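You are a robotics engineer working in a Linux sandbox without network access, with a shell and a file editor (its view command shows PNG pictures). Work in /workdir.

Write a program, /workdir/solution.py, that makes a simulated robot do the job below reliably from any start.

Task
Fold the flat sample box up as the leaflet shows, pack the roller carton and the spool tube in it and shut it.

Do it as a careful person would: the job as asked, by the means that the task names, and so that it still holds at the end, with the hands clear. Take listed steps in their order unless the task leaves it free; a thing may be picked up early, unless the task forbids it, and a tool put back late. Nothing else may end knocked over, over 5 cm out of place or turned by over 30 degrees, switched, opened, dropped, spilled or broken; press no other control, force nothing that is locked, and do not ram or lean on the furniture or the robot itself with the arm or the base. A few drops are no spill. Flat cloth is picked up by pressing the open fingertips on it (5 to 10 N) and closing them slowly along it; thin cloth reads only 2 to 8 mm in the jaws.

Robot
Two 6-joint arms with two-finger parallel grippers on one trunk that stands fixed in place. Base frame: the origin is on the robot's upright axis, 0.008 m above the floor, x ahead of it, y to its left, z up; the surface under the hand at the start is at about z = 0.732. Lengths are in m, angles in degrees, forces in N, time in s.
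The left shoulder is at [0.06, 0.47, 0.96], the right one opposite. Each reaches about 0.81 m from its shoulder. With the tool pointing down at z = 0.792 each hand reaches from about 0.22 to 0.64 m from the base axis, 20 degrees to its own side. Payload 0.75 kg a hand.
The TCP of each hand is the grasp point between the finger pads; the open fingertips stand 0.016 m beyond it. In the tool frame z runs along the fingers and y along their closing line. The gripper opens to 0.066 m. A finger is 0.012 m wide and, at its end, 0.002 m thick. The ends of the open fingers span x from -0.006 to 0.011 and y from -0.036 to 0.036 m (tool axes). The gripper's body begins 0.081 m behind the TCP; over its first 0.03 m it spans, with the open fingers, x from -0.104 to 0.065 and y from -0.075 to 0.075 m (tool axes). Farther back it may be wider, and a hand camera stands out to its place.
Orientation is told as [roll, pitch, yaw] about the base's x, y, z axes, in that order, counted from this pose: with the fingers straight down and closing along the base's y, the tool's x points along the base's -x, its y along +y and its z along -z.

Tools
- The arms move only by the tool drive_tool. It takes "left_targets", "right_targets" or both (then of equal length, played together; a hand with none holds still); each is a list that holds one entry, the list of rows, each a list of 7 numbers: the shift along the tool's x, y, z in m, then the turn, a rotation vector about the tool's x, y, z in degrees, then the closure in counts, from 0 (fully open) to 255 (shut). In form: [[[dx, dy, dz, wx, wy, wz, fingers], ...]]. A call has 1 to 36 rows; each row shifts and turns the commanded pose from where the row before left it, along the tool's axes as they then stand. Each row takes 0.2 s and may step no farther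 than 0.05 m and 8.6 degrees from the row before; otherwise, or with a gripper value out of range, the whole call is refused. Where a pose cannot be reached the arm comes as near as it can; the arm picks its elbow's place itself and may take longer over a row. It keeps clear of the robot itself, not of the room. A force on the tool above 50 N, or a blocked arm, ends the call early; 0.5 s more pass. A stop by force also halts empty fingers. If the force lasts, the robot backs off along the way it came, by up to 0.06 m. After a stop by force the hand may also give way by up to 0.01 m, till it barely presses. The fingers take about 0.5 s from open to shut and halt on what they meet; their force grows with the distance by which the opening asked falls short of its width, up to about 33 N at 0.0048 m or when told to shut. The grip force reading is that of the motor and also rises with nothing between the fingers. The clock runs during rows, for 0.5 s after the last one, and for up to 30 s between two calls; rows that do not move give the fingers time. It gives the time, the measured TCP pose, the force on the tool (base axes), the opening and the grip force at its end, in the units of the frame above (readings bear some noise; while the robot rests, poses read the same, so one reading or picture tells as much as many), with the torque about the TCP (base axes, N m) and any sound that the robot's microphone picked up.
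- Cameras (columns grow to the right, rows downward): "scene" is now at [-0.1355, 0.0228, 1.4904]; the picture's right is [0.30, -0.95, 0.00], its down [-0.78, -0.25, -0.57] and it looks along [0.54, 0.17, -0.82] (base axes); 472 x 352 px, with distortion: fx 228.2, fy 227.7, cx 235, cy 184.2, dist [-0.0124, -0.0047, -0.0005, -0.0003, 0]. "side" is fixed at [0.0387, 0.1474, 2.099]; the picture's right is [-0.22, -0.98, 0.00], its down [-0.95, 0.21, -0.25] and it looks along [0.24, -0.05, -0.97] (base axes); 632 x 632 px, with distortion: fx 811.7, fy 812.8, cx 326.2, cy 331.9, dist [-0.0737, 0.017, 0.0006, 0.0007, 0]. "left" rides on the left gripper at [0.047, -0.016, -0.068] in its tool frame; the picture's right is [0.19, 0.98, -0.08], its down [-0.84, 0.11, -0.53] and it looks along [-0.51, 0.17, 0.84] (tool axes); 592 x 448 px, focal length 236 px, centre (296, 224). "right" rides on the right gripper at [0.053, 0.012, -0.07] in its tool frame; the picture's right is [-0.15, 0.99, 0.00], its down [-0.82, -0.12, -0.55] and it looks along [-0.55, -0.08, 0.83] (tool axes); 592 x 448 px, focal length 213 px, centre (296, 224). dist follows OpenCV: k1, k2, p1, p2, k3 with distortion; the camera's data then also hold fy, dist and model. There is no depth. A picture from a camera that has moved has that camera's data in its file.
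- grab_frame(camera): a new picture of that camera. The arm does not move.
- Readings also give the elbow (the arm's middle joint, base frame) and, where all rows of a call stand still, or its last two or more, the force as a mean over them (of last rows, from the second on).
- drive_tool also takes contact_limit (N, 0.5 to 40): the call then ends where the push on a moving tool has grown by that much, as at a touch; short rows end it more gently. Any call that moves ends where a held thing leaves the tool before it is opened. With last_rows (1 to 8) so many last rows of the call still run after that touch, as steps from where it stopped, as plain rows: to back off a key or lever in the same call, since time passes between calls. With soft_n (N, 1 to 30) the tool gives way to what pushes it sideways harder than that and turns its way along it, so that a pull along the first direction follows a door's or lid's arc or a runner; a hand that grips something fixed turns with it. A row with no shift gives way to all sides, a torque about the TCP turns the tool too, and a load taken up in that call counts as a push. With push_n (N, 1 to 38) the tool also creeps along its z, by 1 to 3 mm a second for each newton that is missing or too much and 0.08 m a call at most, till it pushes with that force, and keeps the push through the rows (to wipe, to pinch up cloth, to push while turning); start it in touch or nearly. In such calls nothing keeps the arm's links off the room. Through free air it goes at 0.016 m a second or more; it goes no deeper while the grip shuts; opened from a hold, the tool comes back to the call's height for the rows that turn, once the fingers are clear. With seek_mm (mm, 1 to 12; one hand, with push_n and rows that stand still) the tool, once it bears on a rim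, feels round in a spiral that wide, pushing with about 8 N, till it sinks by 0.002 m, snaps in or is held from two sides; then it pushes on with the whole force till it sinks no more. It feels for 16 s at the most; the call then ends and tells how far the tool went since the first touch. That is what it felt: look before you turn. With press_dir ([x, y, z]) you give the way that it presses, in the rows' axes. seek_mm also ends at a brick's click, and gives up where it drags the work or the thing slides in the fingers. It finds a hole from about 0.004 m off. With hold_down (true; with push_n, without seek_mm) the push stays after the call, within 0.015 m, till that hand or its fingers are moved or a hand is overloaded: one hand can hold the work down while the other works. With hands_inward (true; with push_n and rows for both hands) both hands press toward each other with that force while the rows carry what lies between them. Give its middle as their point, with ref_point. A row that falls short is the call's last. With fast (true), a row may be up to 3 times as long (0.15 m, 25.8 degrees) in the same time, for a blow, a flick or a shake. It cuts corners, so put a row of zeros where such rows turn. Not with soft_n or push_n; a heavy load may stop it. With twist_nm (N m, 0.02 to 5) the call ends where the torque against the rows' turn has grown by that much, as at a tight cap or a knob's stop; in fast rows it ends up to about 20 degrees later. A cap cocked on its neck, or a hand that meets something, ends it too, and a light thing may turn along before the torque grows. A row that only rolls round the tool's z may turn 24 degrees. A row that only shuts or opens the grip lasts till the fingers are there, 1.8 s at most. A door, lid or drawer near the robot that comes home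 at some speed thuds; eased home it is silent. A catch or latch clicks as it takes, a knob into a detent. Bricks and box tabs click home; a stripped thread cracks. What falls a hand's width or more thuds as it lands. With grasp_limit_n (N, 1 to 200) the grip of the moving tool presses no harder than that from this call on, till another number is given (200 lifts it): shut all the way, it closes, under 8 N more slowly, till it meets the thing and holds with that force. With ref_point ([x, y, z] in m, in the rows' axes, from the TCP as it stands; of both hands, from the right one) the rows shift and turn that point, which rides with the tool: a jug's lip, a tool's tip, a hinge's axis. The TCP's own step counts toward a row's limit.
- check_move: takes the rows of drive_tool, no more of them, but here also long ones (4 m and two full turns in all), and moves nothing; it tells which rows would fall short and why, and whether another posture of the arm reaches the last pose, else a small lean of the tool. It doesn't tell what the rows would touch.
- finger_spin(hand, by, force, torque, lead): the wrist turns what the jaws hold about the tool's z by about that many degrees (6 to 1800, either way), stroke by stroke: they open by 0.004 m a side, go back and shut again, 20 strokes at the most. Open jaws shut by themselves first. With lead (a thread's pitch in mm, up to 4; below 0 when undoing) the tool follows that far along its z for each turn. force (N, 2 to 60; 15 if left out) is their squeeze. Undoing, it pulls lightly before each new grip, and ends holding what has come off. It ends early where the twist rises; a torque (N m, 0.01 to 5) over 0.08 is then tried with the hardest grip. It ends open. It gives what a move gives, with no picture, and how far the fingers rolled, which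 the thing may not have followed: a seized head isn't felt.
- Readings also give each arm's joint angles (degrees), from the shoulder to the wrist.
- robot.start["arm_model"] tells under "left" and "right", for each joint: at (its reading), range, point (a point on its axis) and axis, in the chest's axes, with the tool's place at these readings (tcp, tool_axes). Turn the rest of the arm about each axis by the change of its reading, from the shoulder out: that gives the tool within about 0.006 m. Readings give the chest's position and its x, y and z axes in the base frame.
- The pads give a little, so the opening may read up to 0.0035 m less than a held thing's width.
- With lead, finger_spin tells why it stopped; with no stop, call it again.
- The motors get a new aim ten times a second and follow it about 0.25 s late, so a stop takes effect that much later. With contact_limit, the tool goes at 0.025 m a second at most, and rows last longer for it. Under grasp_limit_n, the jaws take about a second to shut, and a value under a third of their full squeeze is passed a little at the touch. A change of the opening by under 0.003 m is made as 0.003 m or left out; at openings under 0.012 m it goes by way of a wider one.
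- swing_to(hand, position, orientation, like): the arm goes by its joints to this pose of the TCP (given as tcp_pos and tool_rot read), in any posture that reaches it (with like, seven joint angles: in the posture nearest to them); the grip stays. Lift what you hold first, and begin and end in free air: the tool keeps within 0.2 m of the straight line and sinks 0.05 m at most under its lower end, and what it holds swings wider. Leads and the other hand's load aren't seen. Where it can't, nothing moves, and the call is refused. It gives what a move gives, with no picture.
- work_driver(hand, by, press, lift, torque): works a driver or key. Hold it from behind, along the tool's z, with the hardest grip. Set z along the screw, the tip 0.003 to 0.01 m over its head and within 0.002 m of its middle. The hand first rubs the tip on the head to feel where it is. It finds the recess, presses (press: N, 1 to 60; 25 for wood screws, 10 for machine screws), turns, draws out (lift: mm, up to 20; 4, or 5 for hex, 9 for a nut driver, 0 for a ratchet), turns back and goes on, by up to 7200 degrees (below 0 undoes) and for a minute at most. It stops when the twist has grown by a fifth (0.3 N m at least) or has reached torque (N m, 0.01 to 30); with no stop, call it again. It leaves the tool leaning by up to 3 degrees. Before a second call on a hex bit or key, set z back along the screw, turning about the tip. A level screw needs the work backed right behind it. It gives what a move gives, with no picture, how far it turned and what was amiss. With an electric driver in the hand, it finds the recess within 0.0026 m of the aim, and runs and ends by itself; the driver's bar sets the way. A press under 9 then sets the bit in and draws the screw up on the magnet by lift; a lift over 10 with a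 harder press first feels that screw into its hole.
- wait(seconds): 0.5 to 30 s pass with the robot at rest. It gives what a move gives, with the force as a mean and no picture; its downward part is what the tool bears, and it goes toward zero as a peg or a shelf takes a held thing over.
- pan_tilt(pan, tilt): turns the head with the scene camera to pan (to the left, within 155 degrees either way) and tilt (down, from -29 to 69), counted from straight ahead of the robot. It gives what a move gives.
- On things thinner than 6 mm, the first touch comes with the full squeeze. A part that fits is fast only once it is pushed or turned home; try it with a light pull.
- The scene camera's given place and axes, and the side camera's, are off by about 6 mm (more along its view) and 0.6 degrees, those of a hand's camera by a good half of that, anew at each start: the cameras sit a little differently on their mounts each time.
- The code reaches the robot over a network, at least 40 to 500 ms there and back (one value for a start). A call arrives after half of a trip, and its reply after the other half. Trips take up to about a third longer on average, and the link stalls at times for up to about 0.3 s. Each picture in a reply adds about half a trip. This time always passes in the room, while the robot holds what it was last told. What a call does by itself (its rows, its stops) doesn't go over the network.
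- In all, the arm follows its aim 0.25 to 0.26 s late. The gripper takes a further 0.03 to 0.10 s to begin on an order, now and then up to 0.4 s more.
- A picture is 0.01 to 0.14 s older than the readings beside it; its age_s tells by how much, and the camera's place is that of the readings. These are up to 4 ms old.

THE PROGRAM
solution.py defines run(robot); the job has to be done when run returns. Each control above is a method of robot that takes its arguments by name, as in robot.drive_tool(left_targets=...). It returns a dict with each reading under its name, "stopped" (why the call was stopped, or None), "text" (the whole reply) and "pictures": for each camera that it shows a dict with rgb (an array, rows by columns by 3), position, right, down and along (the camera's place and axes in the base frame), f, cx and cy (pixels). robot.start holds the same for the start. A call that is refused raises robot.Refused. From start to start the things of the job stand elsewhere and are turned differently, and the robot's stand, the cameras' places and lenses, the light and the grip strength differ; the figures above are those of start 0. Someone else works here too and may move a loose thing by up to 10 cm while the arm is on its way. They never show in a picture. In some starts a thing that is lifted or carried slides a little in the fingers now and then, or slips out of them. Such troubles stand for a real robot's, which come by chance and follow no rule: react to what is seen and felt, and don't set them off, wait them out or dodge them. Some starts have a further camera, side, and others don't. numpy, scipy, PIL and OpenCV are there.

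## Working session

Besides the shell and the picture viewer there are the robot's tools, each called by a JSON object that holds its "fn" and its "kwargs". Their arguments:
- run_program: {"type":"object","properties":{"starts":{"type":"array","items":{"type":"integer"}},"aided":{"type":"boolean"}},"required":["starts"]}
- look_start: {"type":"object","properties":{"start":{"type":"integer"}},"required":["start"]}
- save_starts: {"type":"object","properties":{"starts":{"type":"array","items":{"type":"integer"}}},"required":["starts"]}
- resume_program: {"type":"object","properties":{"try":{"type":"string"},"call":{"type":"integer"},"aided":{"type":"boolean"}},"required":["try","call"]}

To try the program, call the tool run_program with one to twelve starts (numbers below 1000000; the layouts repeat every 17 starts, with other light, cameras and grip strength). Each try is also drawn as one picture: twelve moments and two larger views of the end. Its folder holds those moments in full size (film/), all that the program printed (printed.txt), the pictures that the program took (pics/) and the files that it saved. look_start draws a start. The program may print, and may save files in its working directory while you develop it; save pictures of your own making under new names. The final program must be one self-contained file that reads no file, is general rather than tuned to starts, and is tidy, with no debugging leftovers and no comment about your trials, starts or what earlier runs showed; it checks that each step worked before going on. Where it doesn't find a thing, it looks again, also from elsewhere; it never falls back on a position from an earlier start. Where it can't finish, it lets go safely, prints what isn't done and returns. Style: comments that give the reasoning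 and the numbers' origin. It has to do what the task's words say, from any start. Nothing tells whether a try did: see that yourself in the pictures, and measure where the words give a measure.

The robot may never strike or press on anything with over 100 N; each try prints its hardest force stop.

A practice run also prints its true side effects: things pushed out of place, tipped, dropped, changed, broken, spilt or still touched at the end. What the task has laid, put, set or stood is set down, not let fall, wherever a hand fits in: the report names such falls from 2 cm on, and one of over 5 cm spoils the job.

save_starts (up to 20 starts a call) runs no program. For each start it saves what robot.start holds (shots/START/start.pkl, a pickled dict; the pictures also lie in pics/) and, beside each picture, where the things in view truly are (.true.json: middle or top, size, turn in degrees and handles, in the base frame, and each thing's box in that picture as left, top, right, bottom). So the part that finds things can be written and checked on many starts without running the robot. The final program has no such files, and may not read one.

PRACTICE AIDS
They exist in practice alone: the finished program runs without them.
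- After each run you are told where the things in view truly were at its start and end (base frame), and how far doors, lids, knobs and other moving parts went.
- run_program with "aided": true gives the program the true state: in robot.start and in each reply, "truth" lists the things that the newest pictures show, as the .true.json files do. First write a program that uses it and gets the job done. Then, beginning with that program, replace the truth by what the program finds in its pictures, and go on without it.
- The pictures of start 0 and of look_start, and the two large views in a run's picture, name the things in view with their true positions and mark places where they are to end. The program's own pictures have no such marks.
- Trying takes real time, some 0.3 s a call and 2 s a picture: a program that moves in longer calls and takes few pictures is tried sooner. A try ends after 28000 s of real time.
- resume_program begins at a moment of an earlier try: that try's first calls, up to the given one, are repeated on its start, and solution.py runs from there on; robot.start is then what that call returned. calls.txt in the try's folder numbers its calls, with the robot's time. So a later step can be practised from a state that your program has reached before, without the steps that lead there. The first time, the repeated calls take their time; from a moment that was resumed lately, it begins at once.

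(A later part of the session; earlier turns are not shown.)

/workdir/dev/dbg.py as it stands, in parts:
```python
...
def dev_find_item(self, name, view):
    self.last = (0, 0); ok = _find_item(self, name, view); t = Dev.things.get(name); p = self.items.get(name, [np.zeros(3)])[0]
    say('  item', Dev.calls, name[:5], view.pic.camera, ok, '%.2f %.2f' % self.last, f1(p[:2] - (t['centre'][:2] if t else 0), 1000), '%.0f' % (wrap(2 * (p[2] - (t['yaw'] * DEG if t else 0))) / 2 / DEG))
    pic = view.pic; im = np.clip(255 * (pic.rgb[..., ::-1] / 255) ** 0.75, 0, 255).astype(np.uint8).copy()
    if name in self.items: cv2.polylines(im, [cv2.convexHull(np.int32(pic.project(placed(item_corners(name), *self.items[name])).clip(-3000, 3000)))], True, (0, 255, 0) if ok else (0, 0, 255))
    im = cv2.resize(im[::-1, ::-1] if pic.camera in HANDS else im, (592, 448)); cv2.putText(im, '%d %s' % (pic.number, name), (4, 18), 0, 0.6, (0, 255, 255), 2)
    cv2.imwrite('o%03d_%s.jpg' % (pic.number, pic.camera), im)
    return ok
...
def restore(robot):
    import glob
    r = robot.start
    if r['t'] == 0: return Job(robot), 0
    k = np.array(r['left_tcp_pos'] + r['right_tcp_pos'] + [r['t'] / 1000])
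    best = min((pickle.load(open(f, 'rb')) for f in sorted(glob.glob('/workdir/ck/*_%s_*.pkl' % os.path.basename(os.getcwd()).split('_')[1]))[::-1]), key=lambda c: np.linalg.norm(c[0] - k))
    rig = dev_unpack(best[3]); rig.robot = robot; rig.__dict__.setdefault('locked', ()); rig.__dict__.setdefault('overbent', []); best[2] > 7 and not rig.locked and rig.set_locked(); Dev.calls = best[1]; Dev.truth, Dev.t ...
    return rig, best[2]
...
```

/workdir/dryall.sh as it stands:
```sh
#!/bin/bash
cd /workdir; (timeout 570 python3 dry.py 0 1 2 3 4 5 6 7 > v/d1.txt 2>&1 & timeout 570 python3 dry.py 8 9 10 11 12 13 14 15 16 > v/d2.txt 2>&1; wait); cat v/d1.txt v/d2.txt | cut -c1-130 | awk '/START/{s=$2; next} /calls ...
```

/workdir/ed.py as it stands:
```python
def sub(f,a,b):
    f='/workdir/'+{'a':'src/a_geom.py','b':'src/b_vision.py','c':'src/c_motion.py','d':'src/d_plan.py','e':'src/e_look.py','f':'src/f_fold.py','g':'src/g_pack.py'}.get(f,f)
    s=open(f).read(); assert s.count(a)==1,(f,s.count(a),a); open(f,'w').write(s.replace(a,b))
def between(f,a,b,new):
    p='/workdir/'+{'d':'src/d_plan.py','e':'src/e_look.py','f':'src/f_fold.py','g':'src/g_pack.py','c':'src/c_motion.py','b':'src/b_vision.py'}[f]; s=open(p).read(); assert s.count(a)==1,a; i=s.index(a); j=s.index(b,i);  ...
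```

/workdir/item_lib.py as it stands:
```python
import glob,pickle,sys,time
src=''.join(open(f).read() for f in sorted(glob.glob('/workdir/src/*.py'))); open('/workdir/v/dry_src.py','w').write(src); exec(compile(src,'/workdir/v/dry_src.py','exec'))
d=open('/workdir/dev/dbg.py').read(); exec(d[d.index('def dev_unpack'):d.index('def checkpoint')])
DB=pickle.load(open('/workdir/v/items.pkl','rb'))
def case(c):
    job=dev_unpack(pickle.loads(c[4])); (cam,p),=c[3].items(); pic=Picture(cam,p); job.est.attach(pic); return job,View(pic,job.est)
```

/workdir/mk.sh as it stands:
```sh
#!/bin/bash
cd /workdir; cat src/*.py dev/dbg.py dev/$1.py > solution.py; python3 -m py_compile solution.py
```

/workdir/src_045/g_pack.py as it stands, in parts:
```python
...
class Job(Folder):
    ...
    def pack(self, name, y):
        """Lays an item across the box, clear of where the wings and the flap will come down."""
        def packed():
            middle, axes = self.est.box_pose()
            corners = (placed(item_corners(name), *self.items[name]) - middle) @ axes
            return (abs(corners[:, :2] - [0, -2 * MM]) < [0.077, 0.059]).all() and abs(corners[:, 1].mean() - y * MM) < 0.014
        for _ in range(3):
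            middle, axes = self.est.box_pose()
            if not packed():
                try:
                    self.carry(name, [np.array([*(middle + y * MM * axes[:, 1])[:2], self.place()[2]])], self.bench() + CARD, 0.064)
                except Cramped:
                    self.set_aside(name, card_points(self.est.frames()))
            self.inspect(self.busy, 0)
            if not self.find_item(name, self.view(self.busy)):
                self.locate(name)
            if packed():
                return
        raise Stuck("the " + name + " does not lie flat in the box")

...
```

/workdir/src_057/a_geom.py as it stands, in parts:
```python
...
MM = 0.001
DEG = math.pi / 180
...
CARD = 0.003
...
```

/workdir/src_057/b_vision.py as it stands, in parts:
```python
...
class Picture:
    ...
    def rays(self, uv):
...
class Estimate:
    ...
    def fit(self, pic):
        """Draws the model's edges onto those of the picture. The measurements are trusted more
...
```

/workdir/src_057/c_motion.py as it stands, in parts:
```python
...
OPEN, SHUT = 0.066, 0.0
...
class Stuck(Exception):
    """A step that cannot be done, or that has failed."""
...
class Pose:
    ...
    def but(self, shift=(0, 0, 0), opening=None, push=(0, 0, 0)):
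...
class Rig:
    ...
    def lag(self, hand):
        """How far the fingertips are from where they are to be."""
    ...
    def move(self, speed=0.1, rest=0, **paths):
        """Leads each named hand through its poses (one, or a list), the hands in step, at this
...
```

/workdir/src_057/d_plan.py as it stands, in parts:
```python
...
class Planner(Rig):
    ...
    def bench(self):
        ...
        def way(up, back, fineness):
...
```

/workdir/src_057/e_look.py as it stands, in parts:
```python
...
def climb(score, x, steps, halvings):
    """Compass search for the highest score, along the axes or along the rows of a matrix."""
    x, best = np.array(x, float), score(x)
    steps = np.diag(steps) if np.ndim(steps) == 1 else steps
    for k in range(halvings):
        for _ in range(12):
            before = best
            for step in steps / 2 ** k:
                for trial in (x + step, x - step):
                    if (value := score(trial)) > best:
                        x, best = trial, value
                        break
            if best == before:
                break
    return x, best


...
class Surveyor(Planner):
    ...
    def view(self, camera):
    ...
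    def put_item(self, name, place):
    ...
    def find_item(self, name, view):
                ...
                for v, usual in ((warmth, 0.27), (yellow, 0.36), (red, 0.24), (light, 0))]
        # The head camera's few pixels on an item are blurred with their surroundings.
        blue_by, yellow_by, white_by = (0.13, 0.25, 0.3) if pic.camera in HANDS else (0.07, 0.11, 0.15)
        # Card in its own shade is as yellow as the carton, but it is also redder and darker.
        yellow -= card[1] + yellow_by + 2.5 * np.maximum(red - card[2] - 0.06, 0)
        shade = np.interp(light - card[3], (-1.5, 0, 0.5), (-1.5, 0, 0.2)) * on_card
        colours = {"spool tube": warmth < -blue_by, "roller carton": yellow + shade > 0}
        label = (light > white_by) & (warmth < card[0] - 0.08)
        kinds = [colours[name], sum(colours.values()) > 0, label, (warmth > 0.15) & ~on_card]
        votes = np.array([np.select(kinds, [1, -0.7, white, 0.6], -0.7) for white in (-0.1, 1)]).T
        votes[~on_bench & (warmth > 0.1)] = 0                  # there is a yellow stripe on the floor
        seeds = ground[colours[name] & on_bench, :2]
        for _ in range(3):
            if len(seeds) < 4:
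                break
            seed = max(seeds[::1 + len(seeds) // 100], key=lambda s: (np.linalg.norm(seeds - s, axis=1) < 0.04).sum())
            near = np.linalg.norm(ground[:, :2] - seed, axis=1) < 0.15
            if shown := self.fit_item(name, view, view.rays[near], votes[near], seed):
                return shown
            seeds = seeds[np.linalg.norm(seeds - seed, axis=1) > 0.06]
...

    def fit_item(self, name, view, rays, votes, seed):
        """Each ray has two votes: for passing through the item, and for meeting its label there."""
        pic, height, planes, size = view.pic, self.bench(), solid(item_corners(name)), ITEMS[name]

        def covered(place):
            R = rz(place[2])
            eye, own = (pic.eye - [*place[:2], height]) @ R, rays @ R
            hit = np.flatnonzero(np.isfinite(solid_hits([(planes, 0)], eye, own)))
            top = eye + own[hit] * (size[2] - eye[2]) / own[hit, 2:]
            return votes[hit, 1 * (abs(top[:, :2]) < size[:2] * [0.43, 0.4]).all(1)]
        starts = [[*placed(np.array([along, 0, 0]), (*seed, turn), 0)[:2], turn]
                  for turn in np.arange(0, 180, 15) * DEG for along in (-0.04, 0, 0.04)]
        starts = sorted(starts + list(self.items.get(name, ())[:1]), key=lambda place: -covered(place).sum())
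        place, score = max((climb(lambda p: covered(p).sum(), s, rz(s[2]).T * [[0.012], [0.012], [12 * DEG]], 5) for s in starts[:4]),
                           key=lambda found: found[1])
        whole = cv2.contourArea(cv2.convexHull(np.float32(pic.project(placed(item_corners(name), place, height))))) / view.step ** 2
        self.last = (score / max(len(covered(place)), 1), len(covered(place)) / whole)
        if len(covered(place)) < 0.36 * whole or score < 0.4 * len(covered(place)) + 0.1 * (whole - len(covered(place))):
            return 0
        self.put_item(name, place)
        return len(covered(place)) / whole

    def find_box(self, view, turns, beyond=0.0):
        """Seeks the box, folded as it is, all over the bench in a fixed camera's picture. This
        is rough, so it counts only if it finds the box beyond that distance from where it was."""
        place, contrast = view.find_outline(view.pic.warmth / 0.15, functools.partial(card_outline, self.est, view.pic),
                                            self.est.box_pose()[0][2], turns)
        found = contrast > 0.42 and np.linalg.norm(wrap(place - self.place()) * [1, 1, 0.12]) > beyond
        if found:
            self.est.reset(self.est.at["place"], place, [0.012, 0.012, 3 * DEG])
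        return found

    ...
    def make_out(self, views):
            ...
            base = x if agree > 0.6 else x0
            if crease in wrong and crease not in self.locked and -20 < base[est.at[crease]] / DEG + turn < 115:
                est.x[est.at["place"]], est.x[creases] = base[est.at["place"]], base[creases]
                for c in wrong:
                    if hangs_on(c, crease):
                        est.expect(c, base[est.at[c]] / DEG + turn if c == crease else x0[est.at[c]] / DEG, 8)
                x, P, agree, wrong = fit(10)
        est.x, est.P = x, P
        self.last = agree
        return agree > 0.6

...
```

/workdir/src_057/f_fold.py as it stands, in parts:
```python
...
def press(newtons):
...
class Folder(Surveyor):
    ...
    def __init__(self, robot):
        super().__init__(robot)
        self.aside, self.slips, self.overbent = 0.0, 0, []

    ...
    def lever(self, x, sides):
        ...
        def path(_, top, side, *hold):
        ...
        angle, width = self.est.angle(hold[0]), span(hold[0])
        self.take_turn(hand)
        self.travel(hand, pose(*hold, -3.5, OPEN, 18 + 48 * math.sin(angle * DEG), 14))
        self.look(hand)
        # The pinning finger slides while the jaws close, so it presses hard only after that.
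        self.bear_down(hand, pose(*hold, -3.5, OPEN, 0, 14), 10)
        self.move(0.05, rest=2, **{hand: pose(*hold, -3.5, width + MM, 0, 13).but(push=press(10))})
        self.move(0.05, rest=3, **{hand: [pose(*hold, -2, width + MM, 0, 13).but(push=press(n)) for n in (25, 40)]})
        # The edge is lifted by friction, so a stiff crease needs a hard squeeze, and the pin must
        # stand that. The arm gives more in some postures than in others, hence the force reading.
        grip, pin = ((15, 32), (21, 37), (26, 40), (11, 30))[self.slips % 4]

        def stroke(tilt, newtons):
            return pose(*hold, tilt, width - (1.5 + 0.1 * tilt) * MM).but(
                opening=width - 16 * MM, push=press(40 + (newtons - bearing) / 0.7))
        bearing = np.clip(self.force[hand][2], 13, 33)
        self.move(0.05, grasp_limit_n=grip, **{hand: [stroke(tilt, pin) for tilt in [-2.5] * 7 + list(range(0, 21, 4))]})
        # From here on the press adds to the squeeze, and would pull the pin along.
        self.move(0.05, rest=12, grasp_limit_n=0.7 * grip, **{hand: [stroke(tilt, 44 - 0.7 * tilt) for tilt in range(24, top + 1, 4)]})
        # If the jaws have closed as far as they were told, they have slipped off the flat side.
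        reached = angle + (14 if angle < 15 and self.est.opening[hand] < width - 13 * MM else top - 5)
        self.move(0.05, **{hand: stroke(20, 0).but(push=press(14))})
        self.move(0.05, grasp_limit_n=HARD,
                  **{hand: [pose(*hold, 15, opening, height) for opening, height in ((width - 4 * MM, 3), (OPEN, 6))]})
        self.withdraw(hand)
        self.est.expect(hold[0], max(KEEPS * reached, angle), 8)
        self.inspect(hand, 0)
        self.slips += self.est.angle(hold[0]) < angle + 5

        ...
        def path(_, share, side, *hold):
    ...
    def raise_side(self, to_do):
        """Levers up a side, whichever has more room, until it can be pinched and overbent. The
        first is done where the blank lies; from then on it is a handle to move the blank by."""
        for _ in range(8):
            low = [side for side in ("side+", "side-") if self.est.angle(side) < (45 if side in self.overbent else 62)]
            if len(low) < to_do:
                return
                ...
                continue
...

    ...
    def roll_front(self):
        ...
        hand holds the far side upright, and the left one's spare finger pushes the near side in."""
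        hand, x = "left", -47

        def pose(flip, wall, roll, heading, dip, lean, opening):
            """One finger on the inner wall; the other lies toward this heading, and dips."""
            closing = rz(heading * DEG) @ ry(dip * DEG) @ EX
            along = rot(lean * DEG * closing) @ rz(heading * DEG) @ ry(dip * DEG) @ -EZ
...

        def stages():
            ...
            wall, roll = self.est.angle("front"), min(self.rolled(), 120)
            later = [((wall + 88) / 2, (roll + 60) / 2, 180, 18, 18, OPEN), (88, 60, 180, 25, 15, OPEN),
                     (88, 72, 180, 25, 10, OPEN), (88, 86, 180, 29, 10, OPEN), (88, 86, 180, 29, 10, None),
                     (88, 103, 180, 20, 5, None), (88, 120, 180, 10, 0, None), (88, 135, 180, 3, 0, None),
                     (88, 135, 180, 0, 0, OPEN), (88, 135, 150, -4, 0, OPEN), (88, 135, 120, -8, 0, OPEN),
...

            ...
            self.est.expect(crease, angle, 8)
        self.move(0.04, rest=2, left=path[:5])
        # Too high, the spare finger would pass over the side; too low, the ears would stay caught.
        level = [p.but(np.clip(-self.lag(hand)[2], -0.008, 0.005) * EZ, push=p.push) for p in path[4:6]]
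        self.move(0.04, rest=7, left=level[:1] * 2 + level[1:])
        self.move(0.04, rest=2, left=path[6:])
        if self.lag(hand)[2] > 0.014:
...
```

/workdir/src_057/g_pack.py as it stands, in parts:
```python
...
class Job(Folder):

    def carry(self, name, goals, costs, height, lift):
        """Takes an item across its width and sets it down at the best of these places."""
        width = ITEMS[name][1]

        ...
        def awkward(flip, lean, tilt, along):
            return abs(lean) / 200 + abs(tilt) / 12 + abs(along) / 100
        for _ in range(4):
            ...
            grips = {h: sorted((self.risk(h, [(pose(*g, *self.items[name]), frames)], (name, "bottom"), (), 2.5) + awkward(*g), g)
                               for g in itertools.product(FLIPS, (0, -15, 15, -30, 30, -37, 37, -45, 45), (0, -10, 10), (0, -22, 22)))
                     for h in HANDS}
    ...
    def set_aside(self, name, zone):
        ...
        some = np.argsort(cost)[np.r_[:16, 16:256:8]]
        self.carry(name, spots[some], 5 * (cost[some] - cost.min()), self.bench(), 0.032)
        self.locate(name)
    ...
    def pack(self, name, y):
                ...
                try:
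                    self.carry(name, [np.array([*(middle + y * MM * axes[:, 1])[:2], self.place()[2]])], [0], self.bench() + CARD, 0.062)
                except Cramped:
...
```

```bash
cd /workdir && cat t33.py; python3 t33.py 057 | cut -c1-200
```

```text
import sys,glob,re
for d in sorted(sum([glob.glob('runs/%s*'%a) for a in sys.argv[1:]],[])):
    try: L=[l.rstrip() for l in open(d+'/out.txt') if not l.startswith('   fit')]
    except: continue
    for i,l in enumerate(L):
        if 'plan lever up' in l:
            w=l.split('|')[0].split()[5:]; H=w[0][0].upper()
            rows=[x for x in L[i+1:i+16] if re.match(r'\d+ dr',x) and ' %s b['%H in x]
            P=[]
            for x in rows:
                m=re.search(r'%s b\[(.*?)\] e\[(.*?)\] F\[(.*?)\] w([\d.]+)(.*)'%H,x)
                P.append(([float(v) for v in m[1].split()],[float(v) for v in m[2].split()],[float(v) for v in m[3].split()],float(m[4]),m[5],x.split()[0]))
            k=[j for j,p in enumerate(P) if p[0][2]<3+(8 if w[-1]!='0' else 0)]
            if not k or len(P)<k[0]+5: print(d[5:],w,'?'); continue
            p=P[k[0]:k[0]+5]; s=1 if w[2]=='side+' else -1
            ang=[re.findall(r'side[+-]\D*?(\d+)',q[4]) for q in p[3:5]]
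            print(d[5:].replace('_start','.'),p[0][5],H,*w[1:],'| out',*('%.1f'%(s*q[1][0]) for q in p[:4]),'| z',*('%.1f'%q[1][2] for q in p[:4]),'| F',*('%.0f'%q[2][2] for q in p),'| w',*('%.0f'%q[3] for q in p[2:]),*(a[0] if a else '-' for a in ang))
057.10 73 R 40 side- 1 -25 0 | out -0.2 3.4 3.5 -1.8 | z 0.9 0.5 -0.4 -3.2 | F 12 10 24 30 22 | w 61 44 44 3 -
057.10 86 R 40 side- 1 -25 0 | out 0.1 3.3 3.4 3.1 | z 1.1 0.6 -0.2 -1.7 | F 10 9 24 36 22 | w 61 56 45 27 42
057.10 99 R 40 side- -1 -25 -10 | out 0.3 5.9 5.8 5.5 | z 1.5 0.7 -0.2 -2.3 | F 13 10 22 37 24 | w 58 47 43 42 62
057.10 163 R 40 side+ -1 50 0 | out -0.7 2.2 0.9 4.9 | z 0.8 0.5 -0.2 -7.3 | F 13 4 18 1 -2 | w 61 62 66 - -
057.10 190 R 40 side+ -1 50 0 | out 1.0 3.6 0.1 -3.1 | z 1.2 0.8 0.2 -1.3 | F 10 3 17 41 24 | w 60 55 45 24 41
057.10 203 R 40 side+ -1 0 10 | out 0.6 5.0 1.7 3.8 | z 1.7 1.1 0.1 -6.6 | F 13 3 17 1 -2 | w 59 60 66 - -
057_start10 ['right', '40', 'side+', '-1', '25', '0'] ?
057.11 84 R 40 side- 1 0 0 | out 0.0 3.2 3.5 -1.4 | z -0.2 -0.5 -1.8 -4.5 | F 16 12 22 27 22 | w 61 44 43 - -
057.11 97 R 40 side- 1 0 0 | out 0.2 3.9 4.0 3.6 | z 0.1 -0.3 -1.3 -2.6 | F 15 12 24 34 17 | w 61 55 42 25 8
057.11 110 R 40 side- 1 0 0 | out 0.0 3.7 3.9 3.3 | z 0.2 0.1 -1.2 -2.2 | F 13 12 24 37 23 | w 60 54 44 32 49
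057.11 123 R 40 side- 1 0 0 | out -1.1 5.1 4.7 0.7 | z -0.2 -0.9 -1.3 -4.7 | F 16 11 24 33 21 | w 56 40 39 62 80
057.11 163 R 40 side+ -1 25 0 | out 0.2 2.0 -0.0 -1.2 | z -0.0 -0.3 -1.3 -2.1 | F 10 2 14 37 21 | w 61 56 42 25 7
057.11 176 R 40 side+ -1 25 0 | out 0.9 2.0 0.6 4.6 | z -0.8 -0.7 -1.6 -10.5 | F 8 2 15 1 -2 | w 60 64 66 10 -
057.11 203 R 40 side+ -1 0 0 | out -0.8 1.6 0.7 -1.9 | z -0.3 -0.7 -1.4 -3.5 | F 13 3 16 38 21 | w 60 48 44 30 50
057.11 216 R 40 side+ -1 0 0 | out 0.6 2.9 2.2 -2.9 | z 0.2 0.1 -0.7 -4.2 | F 14 2 16 36 24 | w 57 38 38 65 82
057.13 60 R 40 side- 1 -25 0 | out -0.2 3.2 2.8 -3.7 | z 0.2 -0.4 -0.9 -4.4 | F 14 8 16 34 28 | w 61 43 42 - -
057.13 73 R 40 side- 1 -25 0 | out 1.9 4.9 5.0 -1.5 | z -0.2 -0.6 -1.3 -4.8 | F 9 7 15 38 28 | w 61 42 41 - -
057.13 86 R 40 side- 1 -25 0 | out 1.4 4.7 4.7 1.9 | z -0.2 -0.3 -1.2 -5.3 | F 15 6 15 40 27 | w 61 42 42 - -
057.13 99 R 40 side- 1 -25 0 | out -0.3 3.2 3.1 -3.1 | z -0.1 -0.4 -1.4 -4.7 | F 10 8 16 34 28 | w 61 44 43 - -
057.13 112 R 40 side- 1 -25 0 | out 1.5 4.7 4.6 -1.4 | z -0.2 -0.6 -1.2 -4.8 | F 8 6 14 36 28 | w 61 43 42 - -
057.13 125 R 40 side- 1 -25 0 | out 1.3 4.2 4.2 -2.3 | z -0.1 -0.5 -1.3 -5.1 | F 9 11 15 38 27 | w 62 42 42 3 -
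057.13 138 R 40 side- 1 -25 0 | out 1.2 4.2 4.0 4.7 | z -0.3 -0.7 -1.2 -4.3 | F 9 10 15 41 29 | w 61 50 46 23 42
057.13 151 R 40 side- 1 0 -10 | out 1.5 6.4 6.4 4.9 | z 0.3 -0.4 -1.4 -4.5 | F 9 6 14 41 29 | w 59 44 41 47 70
057.13 223 R 40 side+ -1 50 0 | out 0.5 1.8 1.7 -1.4 | z 0.3 0.1 -0.8 -3.1 | F 10 3 16 39 25 | w 61 46 42 3 -
057.13 236 R 40 side+ -1 50 0 | out 1.2 2.9 1.5 1.4 | z 0.2 -0.1 -0.7 -1.2 | F 7 2 16 30 28 | w 61 57 54 26 50
057.13 249 R 40 side+ -1 0 10 | out 0.4 4.8 4.8 -1.8 | z 0.4 -0.1 -0.5 -3.5 | F 12 3 15 30 26 | w 57 39 38 63 82
057.24 60 R 40 side- -1 -50 0 | out -0.9 2.8 2.7 1.6 | z 0.7 0.5 -0.6 -1.4 | F 11 11 24 34 26 | w 61 56 53 25 49
057.24 77 R 40 side- -1 -25 -10 | out 0.4 7.0 6.3 2.8 | z 0.9 0.1 -1.0 -2.9 | F 11 14 27 31 20 | w 57 48 44 43 66
057.24 129 R 40 side+ -1 50 0 | out 2.1 1.9 1.1 0.3 | z -0.1 -0.1 -1.0 -1.2 | F 12 1 14 33 24 | w 60 57 54 25 49
057.24 144 R 40 side+ -1 25 10 | out -0.4 2.3 0.8 -2.1 | z -0.2 -0.5 -1.0 -1.8 | F 10 1 14 32 24 | w 57 50 45 48 72
057.26 72 R 40 side- 1 0 0 | out 0.7 4.4 4.5 2.9 | z 0.9 0.5 -0.6 -2.3 | F 10 9 23 31 25 | w 61 55 52 24 47
057.26 87 R 40 side- 1 0 0 | out 1.2 7.2 7.1 3.0 | z 1.2 0.5 -0.5 -2.7 | F 12 13 24 31 23 | w 58 47 44 44 66
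057.26 130 R 40 side+ -1 25 0 | out 1.2 3.2 2.4 1.3 | z 0.8 0.3 -0.0 -0.5 | F 11 2 15 30 21 | w 60 56 42 25 7
057.26 143 R 40 side+ -1 25 0 | out -1.4 1.9 1.6 0.6 | z 0.6 0.3 -0.4 -0.8 | F 11 2 16 29 21 | w 60 56 52 32 56
057.26 156 R 40 side+ -1 25 0 | out 0.8 4.1 3.5 -0.3 | z 1.2 0.9 0.8 -1.6 | F 11 2 15 30 26 | w 56 46 41 54 79
057.36 89 R 40 side+ -1 0 0 | out 1.1 4.1 3.2 2.0 | z 0.6 0.0 -0.7 -2.1 | F 10 4 10 34 32 | w 61 54 51 24 47
057.36 104 R 40 side+ -1 0 -10 | out 2.2 5.0 4.5 0.7 | z 0.1 -0.0 -1.0 -2.8 | F 14 3 17 32 25 | w 58 49 45 44 66
057.36 157 L 40 side- -1 50 0 | out 2.1 5.4 5.4 0.6 | z -0.4 -0.8 -1.1 -3.2 | F 10 9 24 30 21 | w 61 47 42 4 -
057.36 170 L 40 side- -1 50 0 | out 0.8 4.4 4.5 3.9 | z -0.5 -0.9 -1.4 -2.5 | F 12 8 23 37 26 | w 61 54 46 28 46
057.36 185 L 40 side- 1 25 10 | out -0.0 6.4 6.5 4.8 | z 0.9 -0.0 -0.8 -3.0 | F 8 8 22 35 27 | w 59 46 42 44 66
057.48 49 L 40 side+ 1 0 0 | out 3.2 4.3 3.7 3.3 | z 0.8 0.3 -0.3 -1.7 | F 6 1 14 31 27 | w 60 55 53 23 47
057.48 62 L 40 side+ 1 0 0 | out -0.0 4.7 4.5 2.0 | z 0.0 -0.5 -0.8 -2.4 | F 11 2 15 30 26 | w 58 49 45 45 69
057.48 110 R 40 side- 1 -25 0 | out -0.7 2.2 2.3 1.7 | z -0.1 -0.5 -1.2 -2.1 | F 12 9 24 32 25 | w 61 56 53 25 49
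057.48 125 R 40 side- 1 0 -10 | out 2.4 9.3 8.2 4.0 | z -0.3 -1.0 -1.4 -3.1 | F 12 12 28 28 21 | w 57 45 43 45 68
057.49 60 L 40 side- 1 50 10 | out -0.1 3.8 3.3 3.0 | z 1.1 0.4 -0.5 -1.7 | F 12 10 23 34 27 | w 61 55 52 24 48
057.49 77 L 32 side- 1 25 20 | out 0.6 6.8 5.4 4.1 | z 1.2 0.6 -0.5 -2.7 | F 14 15 26 33 27 | w 57 47 45 43 57
057.49 129 R 40 side+ -1 25 0 | out -1.1 2.1 0.9 -0.2 | z -0.2 -0.4 -1.2 -1.7 | F 10 1 14 35 29 | w 61 57 54 25 49
057.49 144 R 40 side+ -1 0 0 | out -0.4 4.6 2.6 -0.3 | z -0.2 -0.6 -0.9 -2.4 | F 8 2 14 35 27 | w 58 50 46 43 67
```

```bash
cd /workdir && cat > e1.py <<'EOF'
from ed import *
# item finder
sub('e','''        kinds = [colours[name], sum(colours.values()) > 0, label, (warmth > 0.15) & ~on_card]
''','''        # Near the robot, what is taken for bench may be the brown floor, which has a yellow stripe.
        kinds = [colours[name], sum(colours.values()) > 0, label, (warmth > 0.15) & ~on_card & (ground[:, 0] > 0.255)]
''')
sub('e','''] = 0                  # there is a yellow stripe on the floor''','''] = 0''')
between('e','''        seeds = ground[colours[name] & on_bench, :2]''','''    def fit_item''','''        seeds, fits = ground[colours[name] & on_bench, :2], [(0, 0, None)]
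        while len(seeds) > 3 and len(fits) < 4:
            seed = max(seeds[::1 + len(seeds) // 100], key=lambda s: (np.linalg.norm(seeds - s, axis=1) < 0.04).sum())
            near = np.linalg.norm(ground[:, :2] - seed, axis=1) < 0.15
            fits.append(self.fit_item(name, view, view.rays[near], votes[near], seed))
            seeds = seeds[np.linalg.norm(seeds - seed, axis=1) > 0.08]
        _, shown, place = max(fits, key=lambda fit: fit[0])
        if shown:
            self.put_item(name, place)
        return shown

''')
sub('e','''        """Each ray has two votes: for passing through the item, and for meeting its label there."""''','''        """Each ray has two votes: for passing through the item, and for meeting its label there.
        Gives the fit's score, the share in view and the place."""''')
between('e','''        self.last = (score / max''','''    def find_box''','''        score, shown = score / whole, len(covered(place)) / whole
        return (score, shown, place) if shown > 0.36 and score > 0.4 * shown + 0.1 * (1 - shown) else (0, 0, None)

''')
sub('e','''        self.last = agree
''','')
sub('dev/dbg.py','''self.last = (0, 0); ok =''','''ok =''')
sub('dev/dbg.py','''view.pic.camera, ok, '%.2f %.2f' % self.last,''','''view.pic.camera, '%.2f' % ok if ok else False,''')
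# carry
sub('g','''    def carry(self, name, goals, costs, height, lift):
        """Takes an item across its width and sets it down at the best of these places."""''','''    def carry(self, name, goals, costs, height, lift, offsets=(0,)):
        """Takes an item across its width and sets it down at the best of these places. Taken at
        an offset (mm) from its middle, it turns in the fingers till one end drags."""''')
sub('g','''(0, -10, 10), (0, -22, 22)))''','''(0, -10, 10), offsets))''')
sub('g','''abs(tilt) / 12 + abs(along) / 100''','''abs(tilt) / 12 + abs(along) / 50''')
sub('g','''self.bench(), 0.032)''','''self.bench(), 0.032, (0, -22, 22))''')
sub('g','''self.bench() + CARD, 0.062)''','''self.bench() + CARD, 0.064)''')
# lever
between('f','''        # The edge is lifted by friction''','''        # If the jaws have closed''','''        # The edge is lifted by friction, so a stiff crease needs a hard squeeze, and the pin must
        # stand that, short of the 50 N at which the robot stops. Hence the force readings on the way.
        grip, pin = ((15, 33), (21, 39), (26, 42), (19, 42), (30, 43))[self.slips % 5]

        def stroke(tilt, newtons):
            return pose(*hold, tilt, width - (1.5 + 0.1 * tilt) * MM).but(opening=width - 16 * MM, push=press(newtons))
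        asked = 40 + (31 - np.clip(self.force[hand][2], 14, 33)) / 0.7
        self.move(0.05, grasp_limit_n=15, **{hand: [stroke(tilt, asked) for tilt in [-2.5] * 7 + [0, 4]]})
        for share, tilts in ((0.6, (6, 8)), (1, (11, 14)), (1, (17, 20))):
            asked += np.clip(pin - np.linalg.norm(self.force[hand]), -8, 8)
            self.move(0.05, grasp_limit_n=15 + share * (grip - 15), **{hand: [stroke(tilt, asked) for tilt in tilts]})
        # From here on the press adds to the squeeze, and would pull the pin along.
        self.move(0.05, rest=12, grasp_limit_n=0.7 * grip,
                  **{hand: [stroke(tilt, asked - tilt + (45 - pin) / 0.7) for tilt in range(24, top + 1, 4)]})
''')
sub('f','''stroke(20, 0).but(push=press(14))''','''stroke(20, 14)''')
sub('f','''        for _ in range(8):
            low''','''        for _ in range(12):
            low''')
# roll
sub('f','''        hand, x = "left", -47

        def pose(flip, wall, roll, heading, dip, lean, opening):
            """One finger on the inner wall; the other lies toward this heading, and dips."""
''','''        hand, x = "left", -53 - 4 * min(self.misses, 2)

        def pose(flip, wall, roll, heading, dip, lean, opening):
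            """One finger on the inner wall; the other lies toward this heading, and dips."""
''')
sub('f','''            later = [((wall + 88) / 2, (roll + 60) / 2, 180, 18, 18, OPEN), (88, 60, 180, 25, 15, OPEN),
                     (88, 72, 180, 25, 10, OPEN), (88, 86, 180, 29, 10, OPEN), (88, 86, 180, 29, 10, None),
                     (88, 103, 180, 20, 5, None), (88, 120, 180, 10, 0, None), (88, 135, 180, 3, 0, None),''','''            dips = np.arctan(np.array([21.5, 14, 7, 2]) / (86 + x)) / DEG       # that keep it 10 mm down the side
            later = [((wall + 88) / 2, (roll + 60) / 2, 180, 18, 18, OPEN), (88, 60, 180, 24, 15, OPEN),
                     (88, 72, 180, 26, 10, OPEN), (88, 86, 180, dips[0], 10, OPEN), (88, 86, 180, dips[0], 10, None),
                     (88, 103, 180, dips[1], 5, None), (88, 120, 180, dips[2], 0, None), (88, 135, 180, dips[3], 0, None),''')
sub('f','''        self.move(0.04, rest=2, left=path[:5])
''','''        self.move(0.04, rest=2, left=path[:5])
        if self.lag(hand)[2] > 0.009:
            self.misses += 1
            raise Stuck("the spare finger has come down on the near side")
''')
sub('f','''        self.aside, self.slips, self.overbent = 0.0, 0, []''','''        self.aside, self.slips, self.misses, self.overbent = 0.0, 0, 0, []''')
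sub('dev/dbg.py','''rig.__dict__.setdefault('overbent', []);''','''rig.__dict__.setdefault('overbent', []); rig.__dict__.setdefault('misses', 0);''')
EOF
python3 e1.py && ./mk.sh full && grep -n "last" *.py | grep -v solution | head; ./dryall.sh | grep -v "other hand=-[25]"; ls *.py | tr '\n' ' '
```

```text
e1.py:22:between('e','''        self.last = (score / max''','''    def find_box''','''        score, shown = score / whole, len(covered(place)) / whole
e1.py:26:sub('e','''        self.last = agree
e1.py:28:sub('dev/dbg.py','''self.last = (0, 0); ok =''','''ok =''')
e1.py:29:sub('dev/dbg.py','''view.pic.camera, ok, '%.2f %.2f' % self.last,''','''view.pic.camera, '%.2f' % ok if ok else False,''')
fit0.py:47:        if tag!='pic': last=r; lt=tag; continue
fit0.py:52:            t=np.array(last[h+'_tcp_pos']); tt=pc+rot(x[3:])@(t-p['position'])
fit0.py:53:            print(lt,h,'tcp err',np.round((tt-t)*1000,1),'rot',np.round(np.degrees(x[3:]),1),ok.sum(),round(np.median(abs(res)),2),last[h+'_joint angles'])
fit1.py:12:def feats(h,last,p):
fit1.py:13:    ax,pt,R,t=chain(h,last[h+'_joint angles']); pc=np.array(p['position'])
fit1.py:34:        if tag!='pic': last=r; lt=tag; continue
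5:   12  move the right hand right 0.09 0.08 | leaflet=-3 0s
11:   1 NO ROOM carry the roller carton right (-1, 45, -10, 22) 41 3.142 | reach=-48 3s
11:   1  move the right hand right 0.15 0.08 | reach=-3 0s
dry.py e1.py ed.py fit0.py fit1.py fit2.py insp_db.py insp_show.py insp_test.py item_db.py item_lib.py item_test.py items_db.py items_test.py lib.py plan.py q.py show.py show2.py solution.py sum.py t1.py t10.py t11.py t12.py t13.py t14.py t15.py t16.py t17.py t18.py t19.py t2.py t20.py t21.py t22.py t23.py t24.py t25.py t26.py t27.py t28.py t29.py t3.py t30.py t31.py t32.py t33.py t34.py t35.py t36.py t37.py t4.py t5.py t6.py t7.py t8.py t9.py tools_show.py util.py 
```

```bash
cd /workdir && ls -lat item*.py; cat item_db.py item_test.py | head -70
```

```text
-rw-r--r-- 1 agent agent 940 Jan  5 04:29 item_test.py
-rw-r--r-- 1 agent agent 496 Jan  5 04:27 item_lib.py
-rw-r--r-- 1 agent agent 843 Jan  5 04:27 item_db.py
-rw-r--r-- 1 agent agent 787 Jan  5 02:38 items_test.py
-rw-r--r-- 1 agent agent 766 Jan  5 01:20 items_db.py
"""collect all item views with truth -> v/items.pkl"""
import glob,pickle,re,sys
out=[]
for d in sorted(glob.glob('runs/03[2-9]*')+glob.glob('runs/0[4-9]*')):
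    try: L=[l.split() for l in open(d+'/out.txt') if l.startswith('  item')]; log=pickle.load(open(d+'/log.pkl','rb')) if L else []
    except Exception as e: continue
    things={}
    want={}
    for l in L: want.setdefault(int(l[1]),[]).append('spool tube' if l[2]=='spool' else 'roller carton')
    for e in log:
        for t in e[3].get('truth',[]):
            if 'centre' in t: things[t['name']]=t
        if e[0] in want and len(e)>4 and e[4]:
            for n in want[e[0]]:
                if n in things and (d[5:8]>='044' or e[0]>100 or d[5:8]<'034'): out.append((d[5:],e[0],n,e[3]['pictures'],e[4],things[n]))
pickle.dump(out,open('v/items.pkl','wb')); print(len(out))
exec(open('item_lib.py').read())
from multiprocessing import Pool
def one(c):
    job,v=case(c); t=c[5]; job.last=(0,0); ok=job.find_item(c[2],v)
    if not ok: return c,None,job.last
    p=job.items[c[2]][0]; e=(p[:2]-t['centre'][:2])@rz(p[2])[:2,:2]/MM
    return c,np.r_[e,wrap(2*(p[2]-t['yaw']*DEG))/2/DEG],job.last
def f(i): c,e,l=one(DB[i]); return '%s.%s:%d %s %s'%(c[0][:3],c[0][9:],c[1],c[2][0],list(c[3])[0][0]),e,l
R=Pool(2).map(f,range(len(DB)))
print('MISS',*('%s(%.2f %.2f)'%(n,*l) for n,e,l in R if e is None),sep='; ')
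print('OFF',*('%s%s'%(n,e.round().astype(int)) for n,e,l in R if e is not None and (abs(e)>([13,11,4] if n[-1]!='s' else [15,15,10])).any()),sep='; ')
print('low',*('%s %.2f'%(n,l[0]) for n,e,l in R if e is not None and l[0]<.5),sep='; ')
print('mean',np.mean([abs(e) for n,e,l in R if e is not None and n[-1]!='s'],0).round(2),np.mean([abs(e) for n,e,l in R if e is not None and n[-1]=='s'],0).round(2))
```

```bash
cd /workdir && sed -i "/^print('low'/d" item_test.py && python3 item_db.py && timeout 560 python3 item_test.py | sed 's/(0.00 0.00)//g' | cut -c1-1500
```

```text
596
MISS; 033.0:16 r s; 033.0:18 r l; 033.14:16 r s; 033.14:18 r l; 033.2:29 s s; 033.5:16 r s; 045.2:24 s r; 046.8:376 s l
OFF; 033.14:19 r s[ 2 -1 10]; 044.2:58 r s[-2  4 15]; 045.1:385 r l[5 8 4]; 045.2:20 s r[-5 17 -2]; 045.2:26 s r[-11  16  -2]; 045.4:17 r s[-4  6 12]; 046.16:42 r s[10 -2 11]; 050.11:34 r r[ 2 -5 -5]; 057.11:34 r r[ 2 -5 -5]; 057.48:16 s s[15 -6  2]
mean [3.14 3.   0.56] [3.88 3.78 3.53]
```

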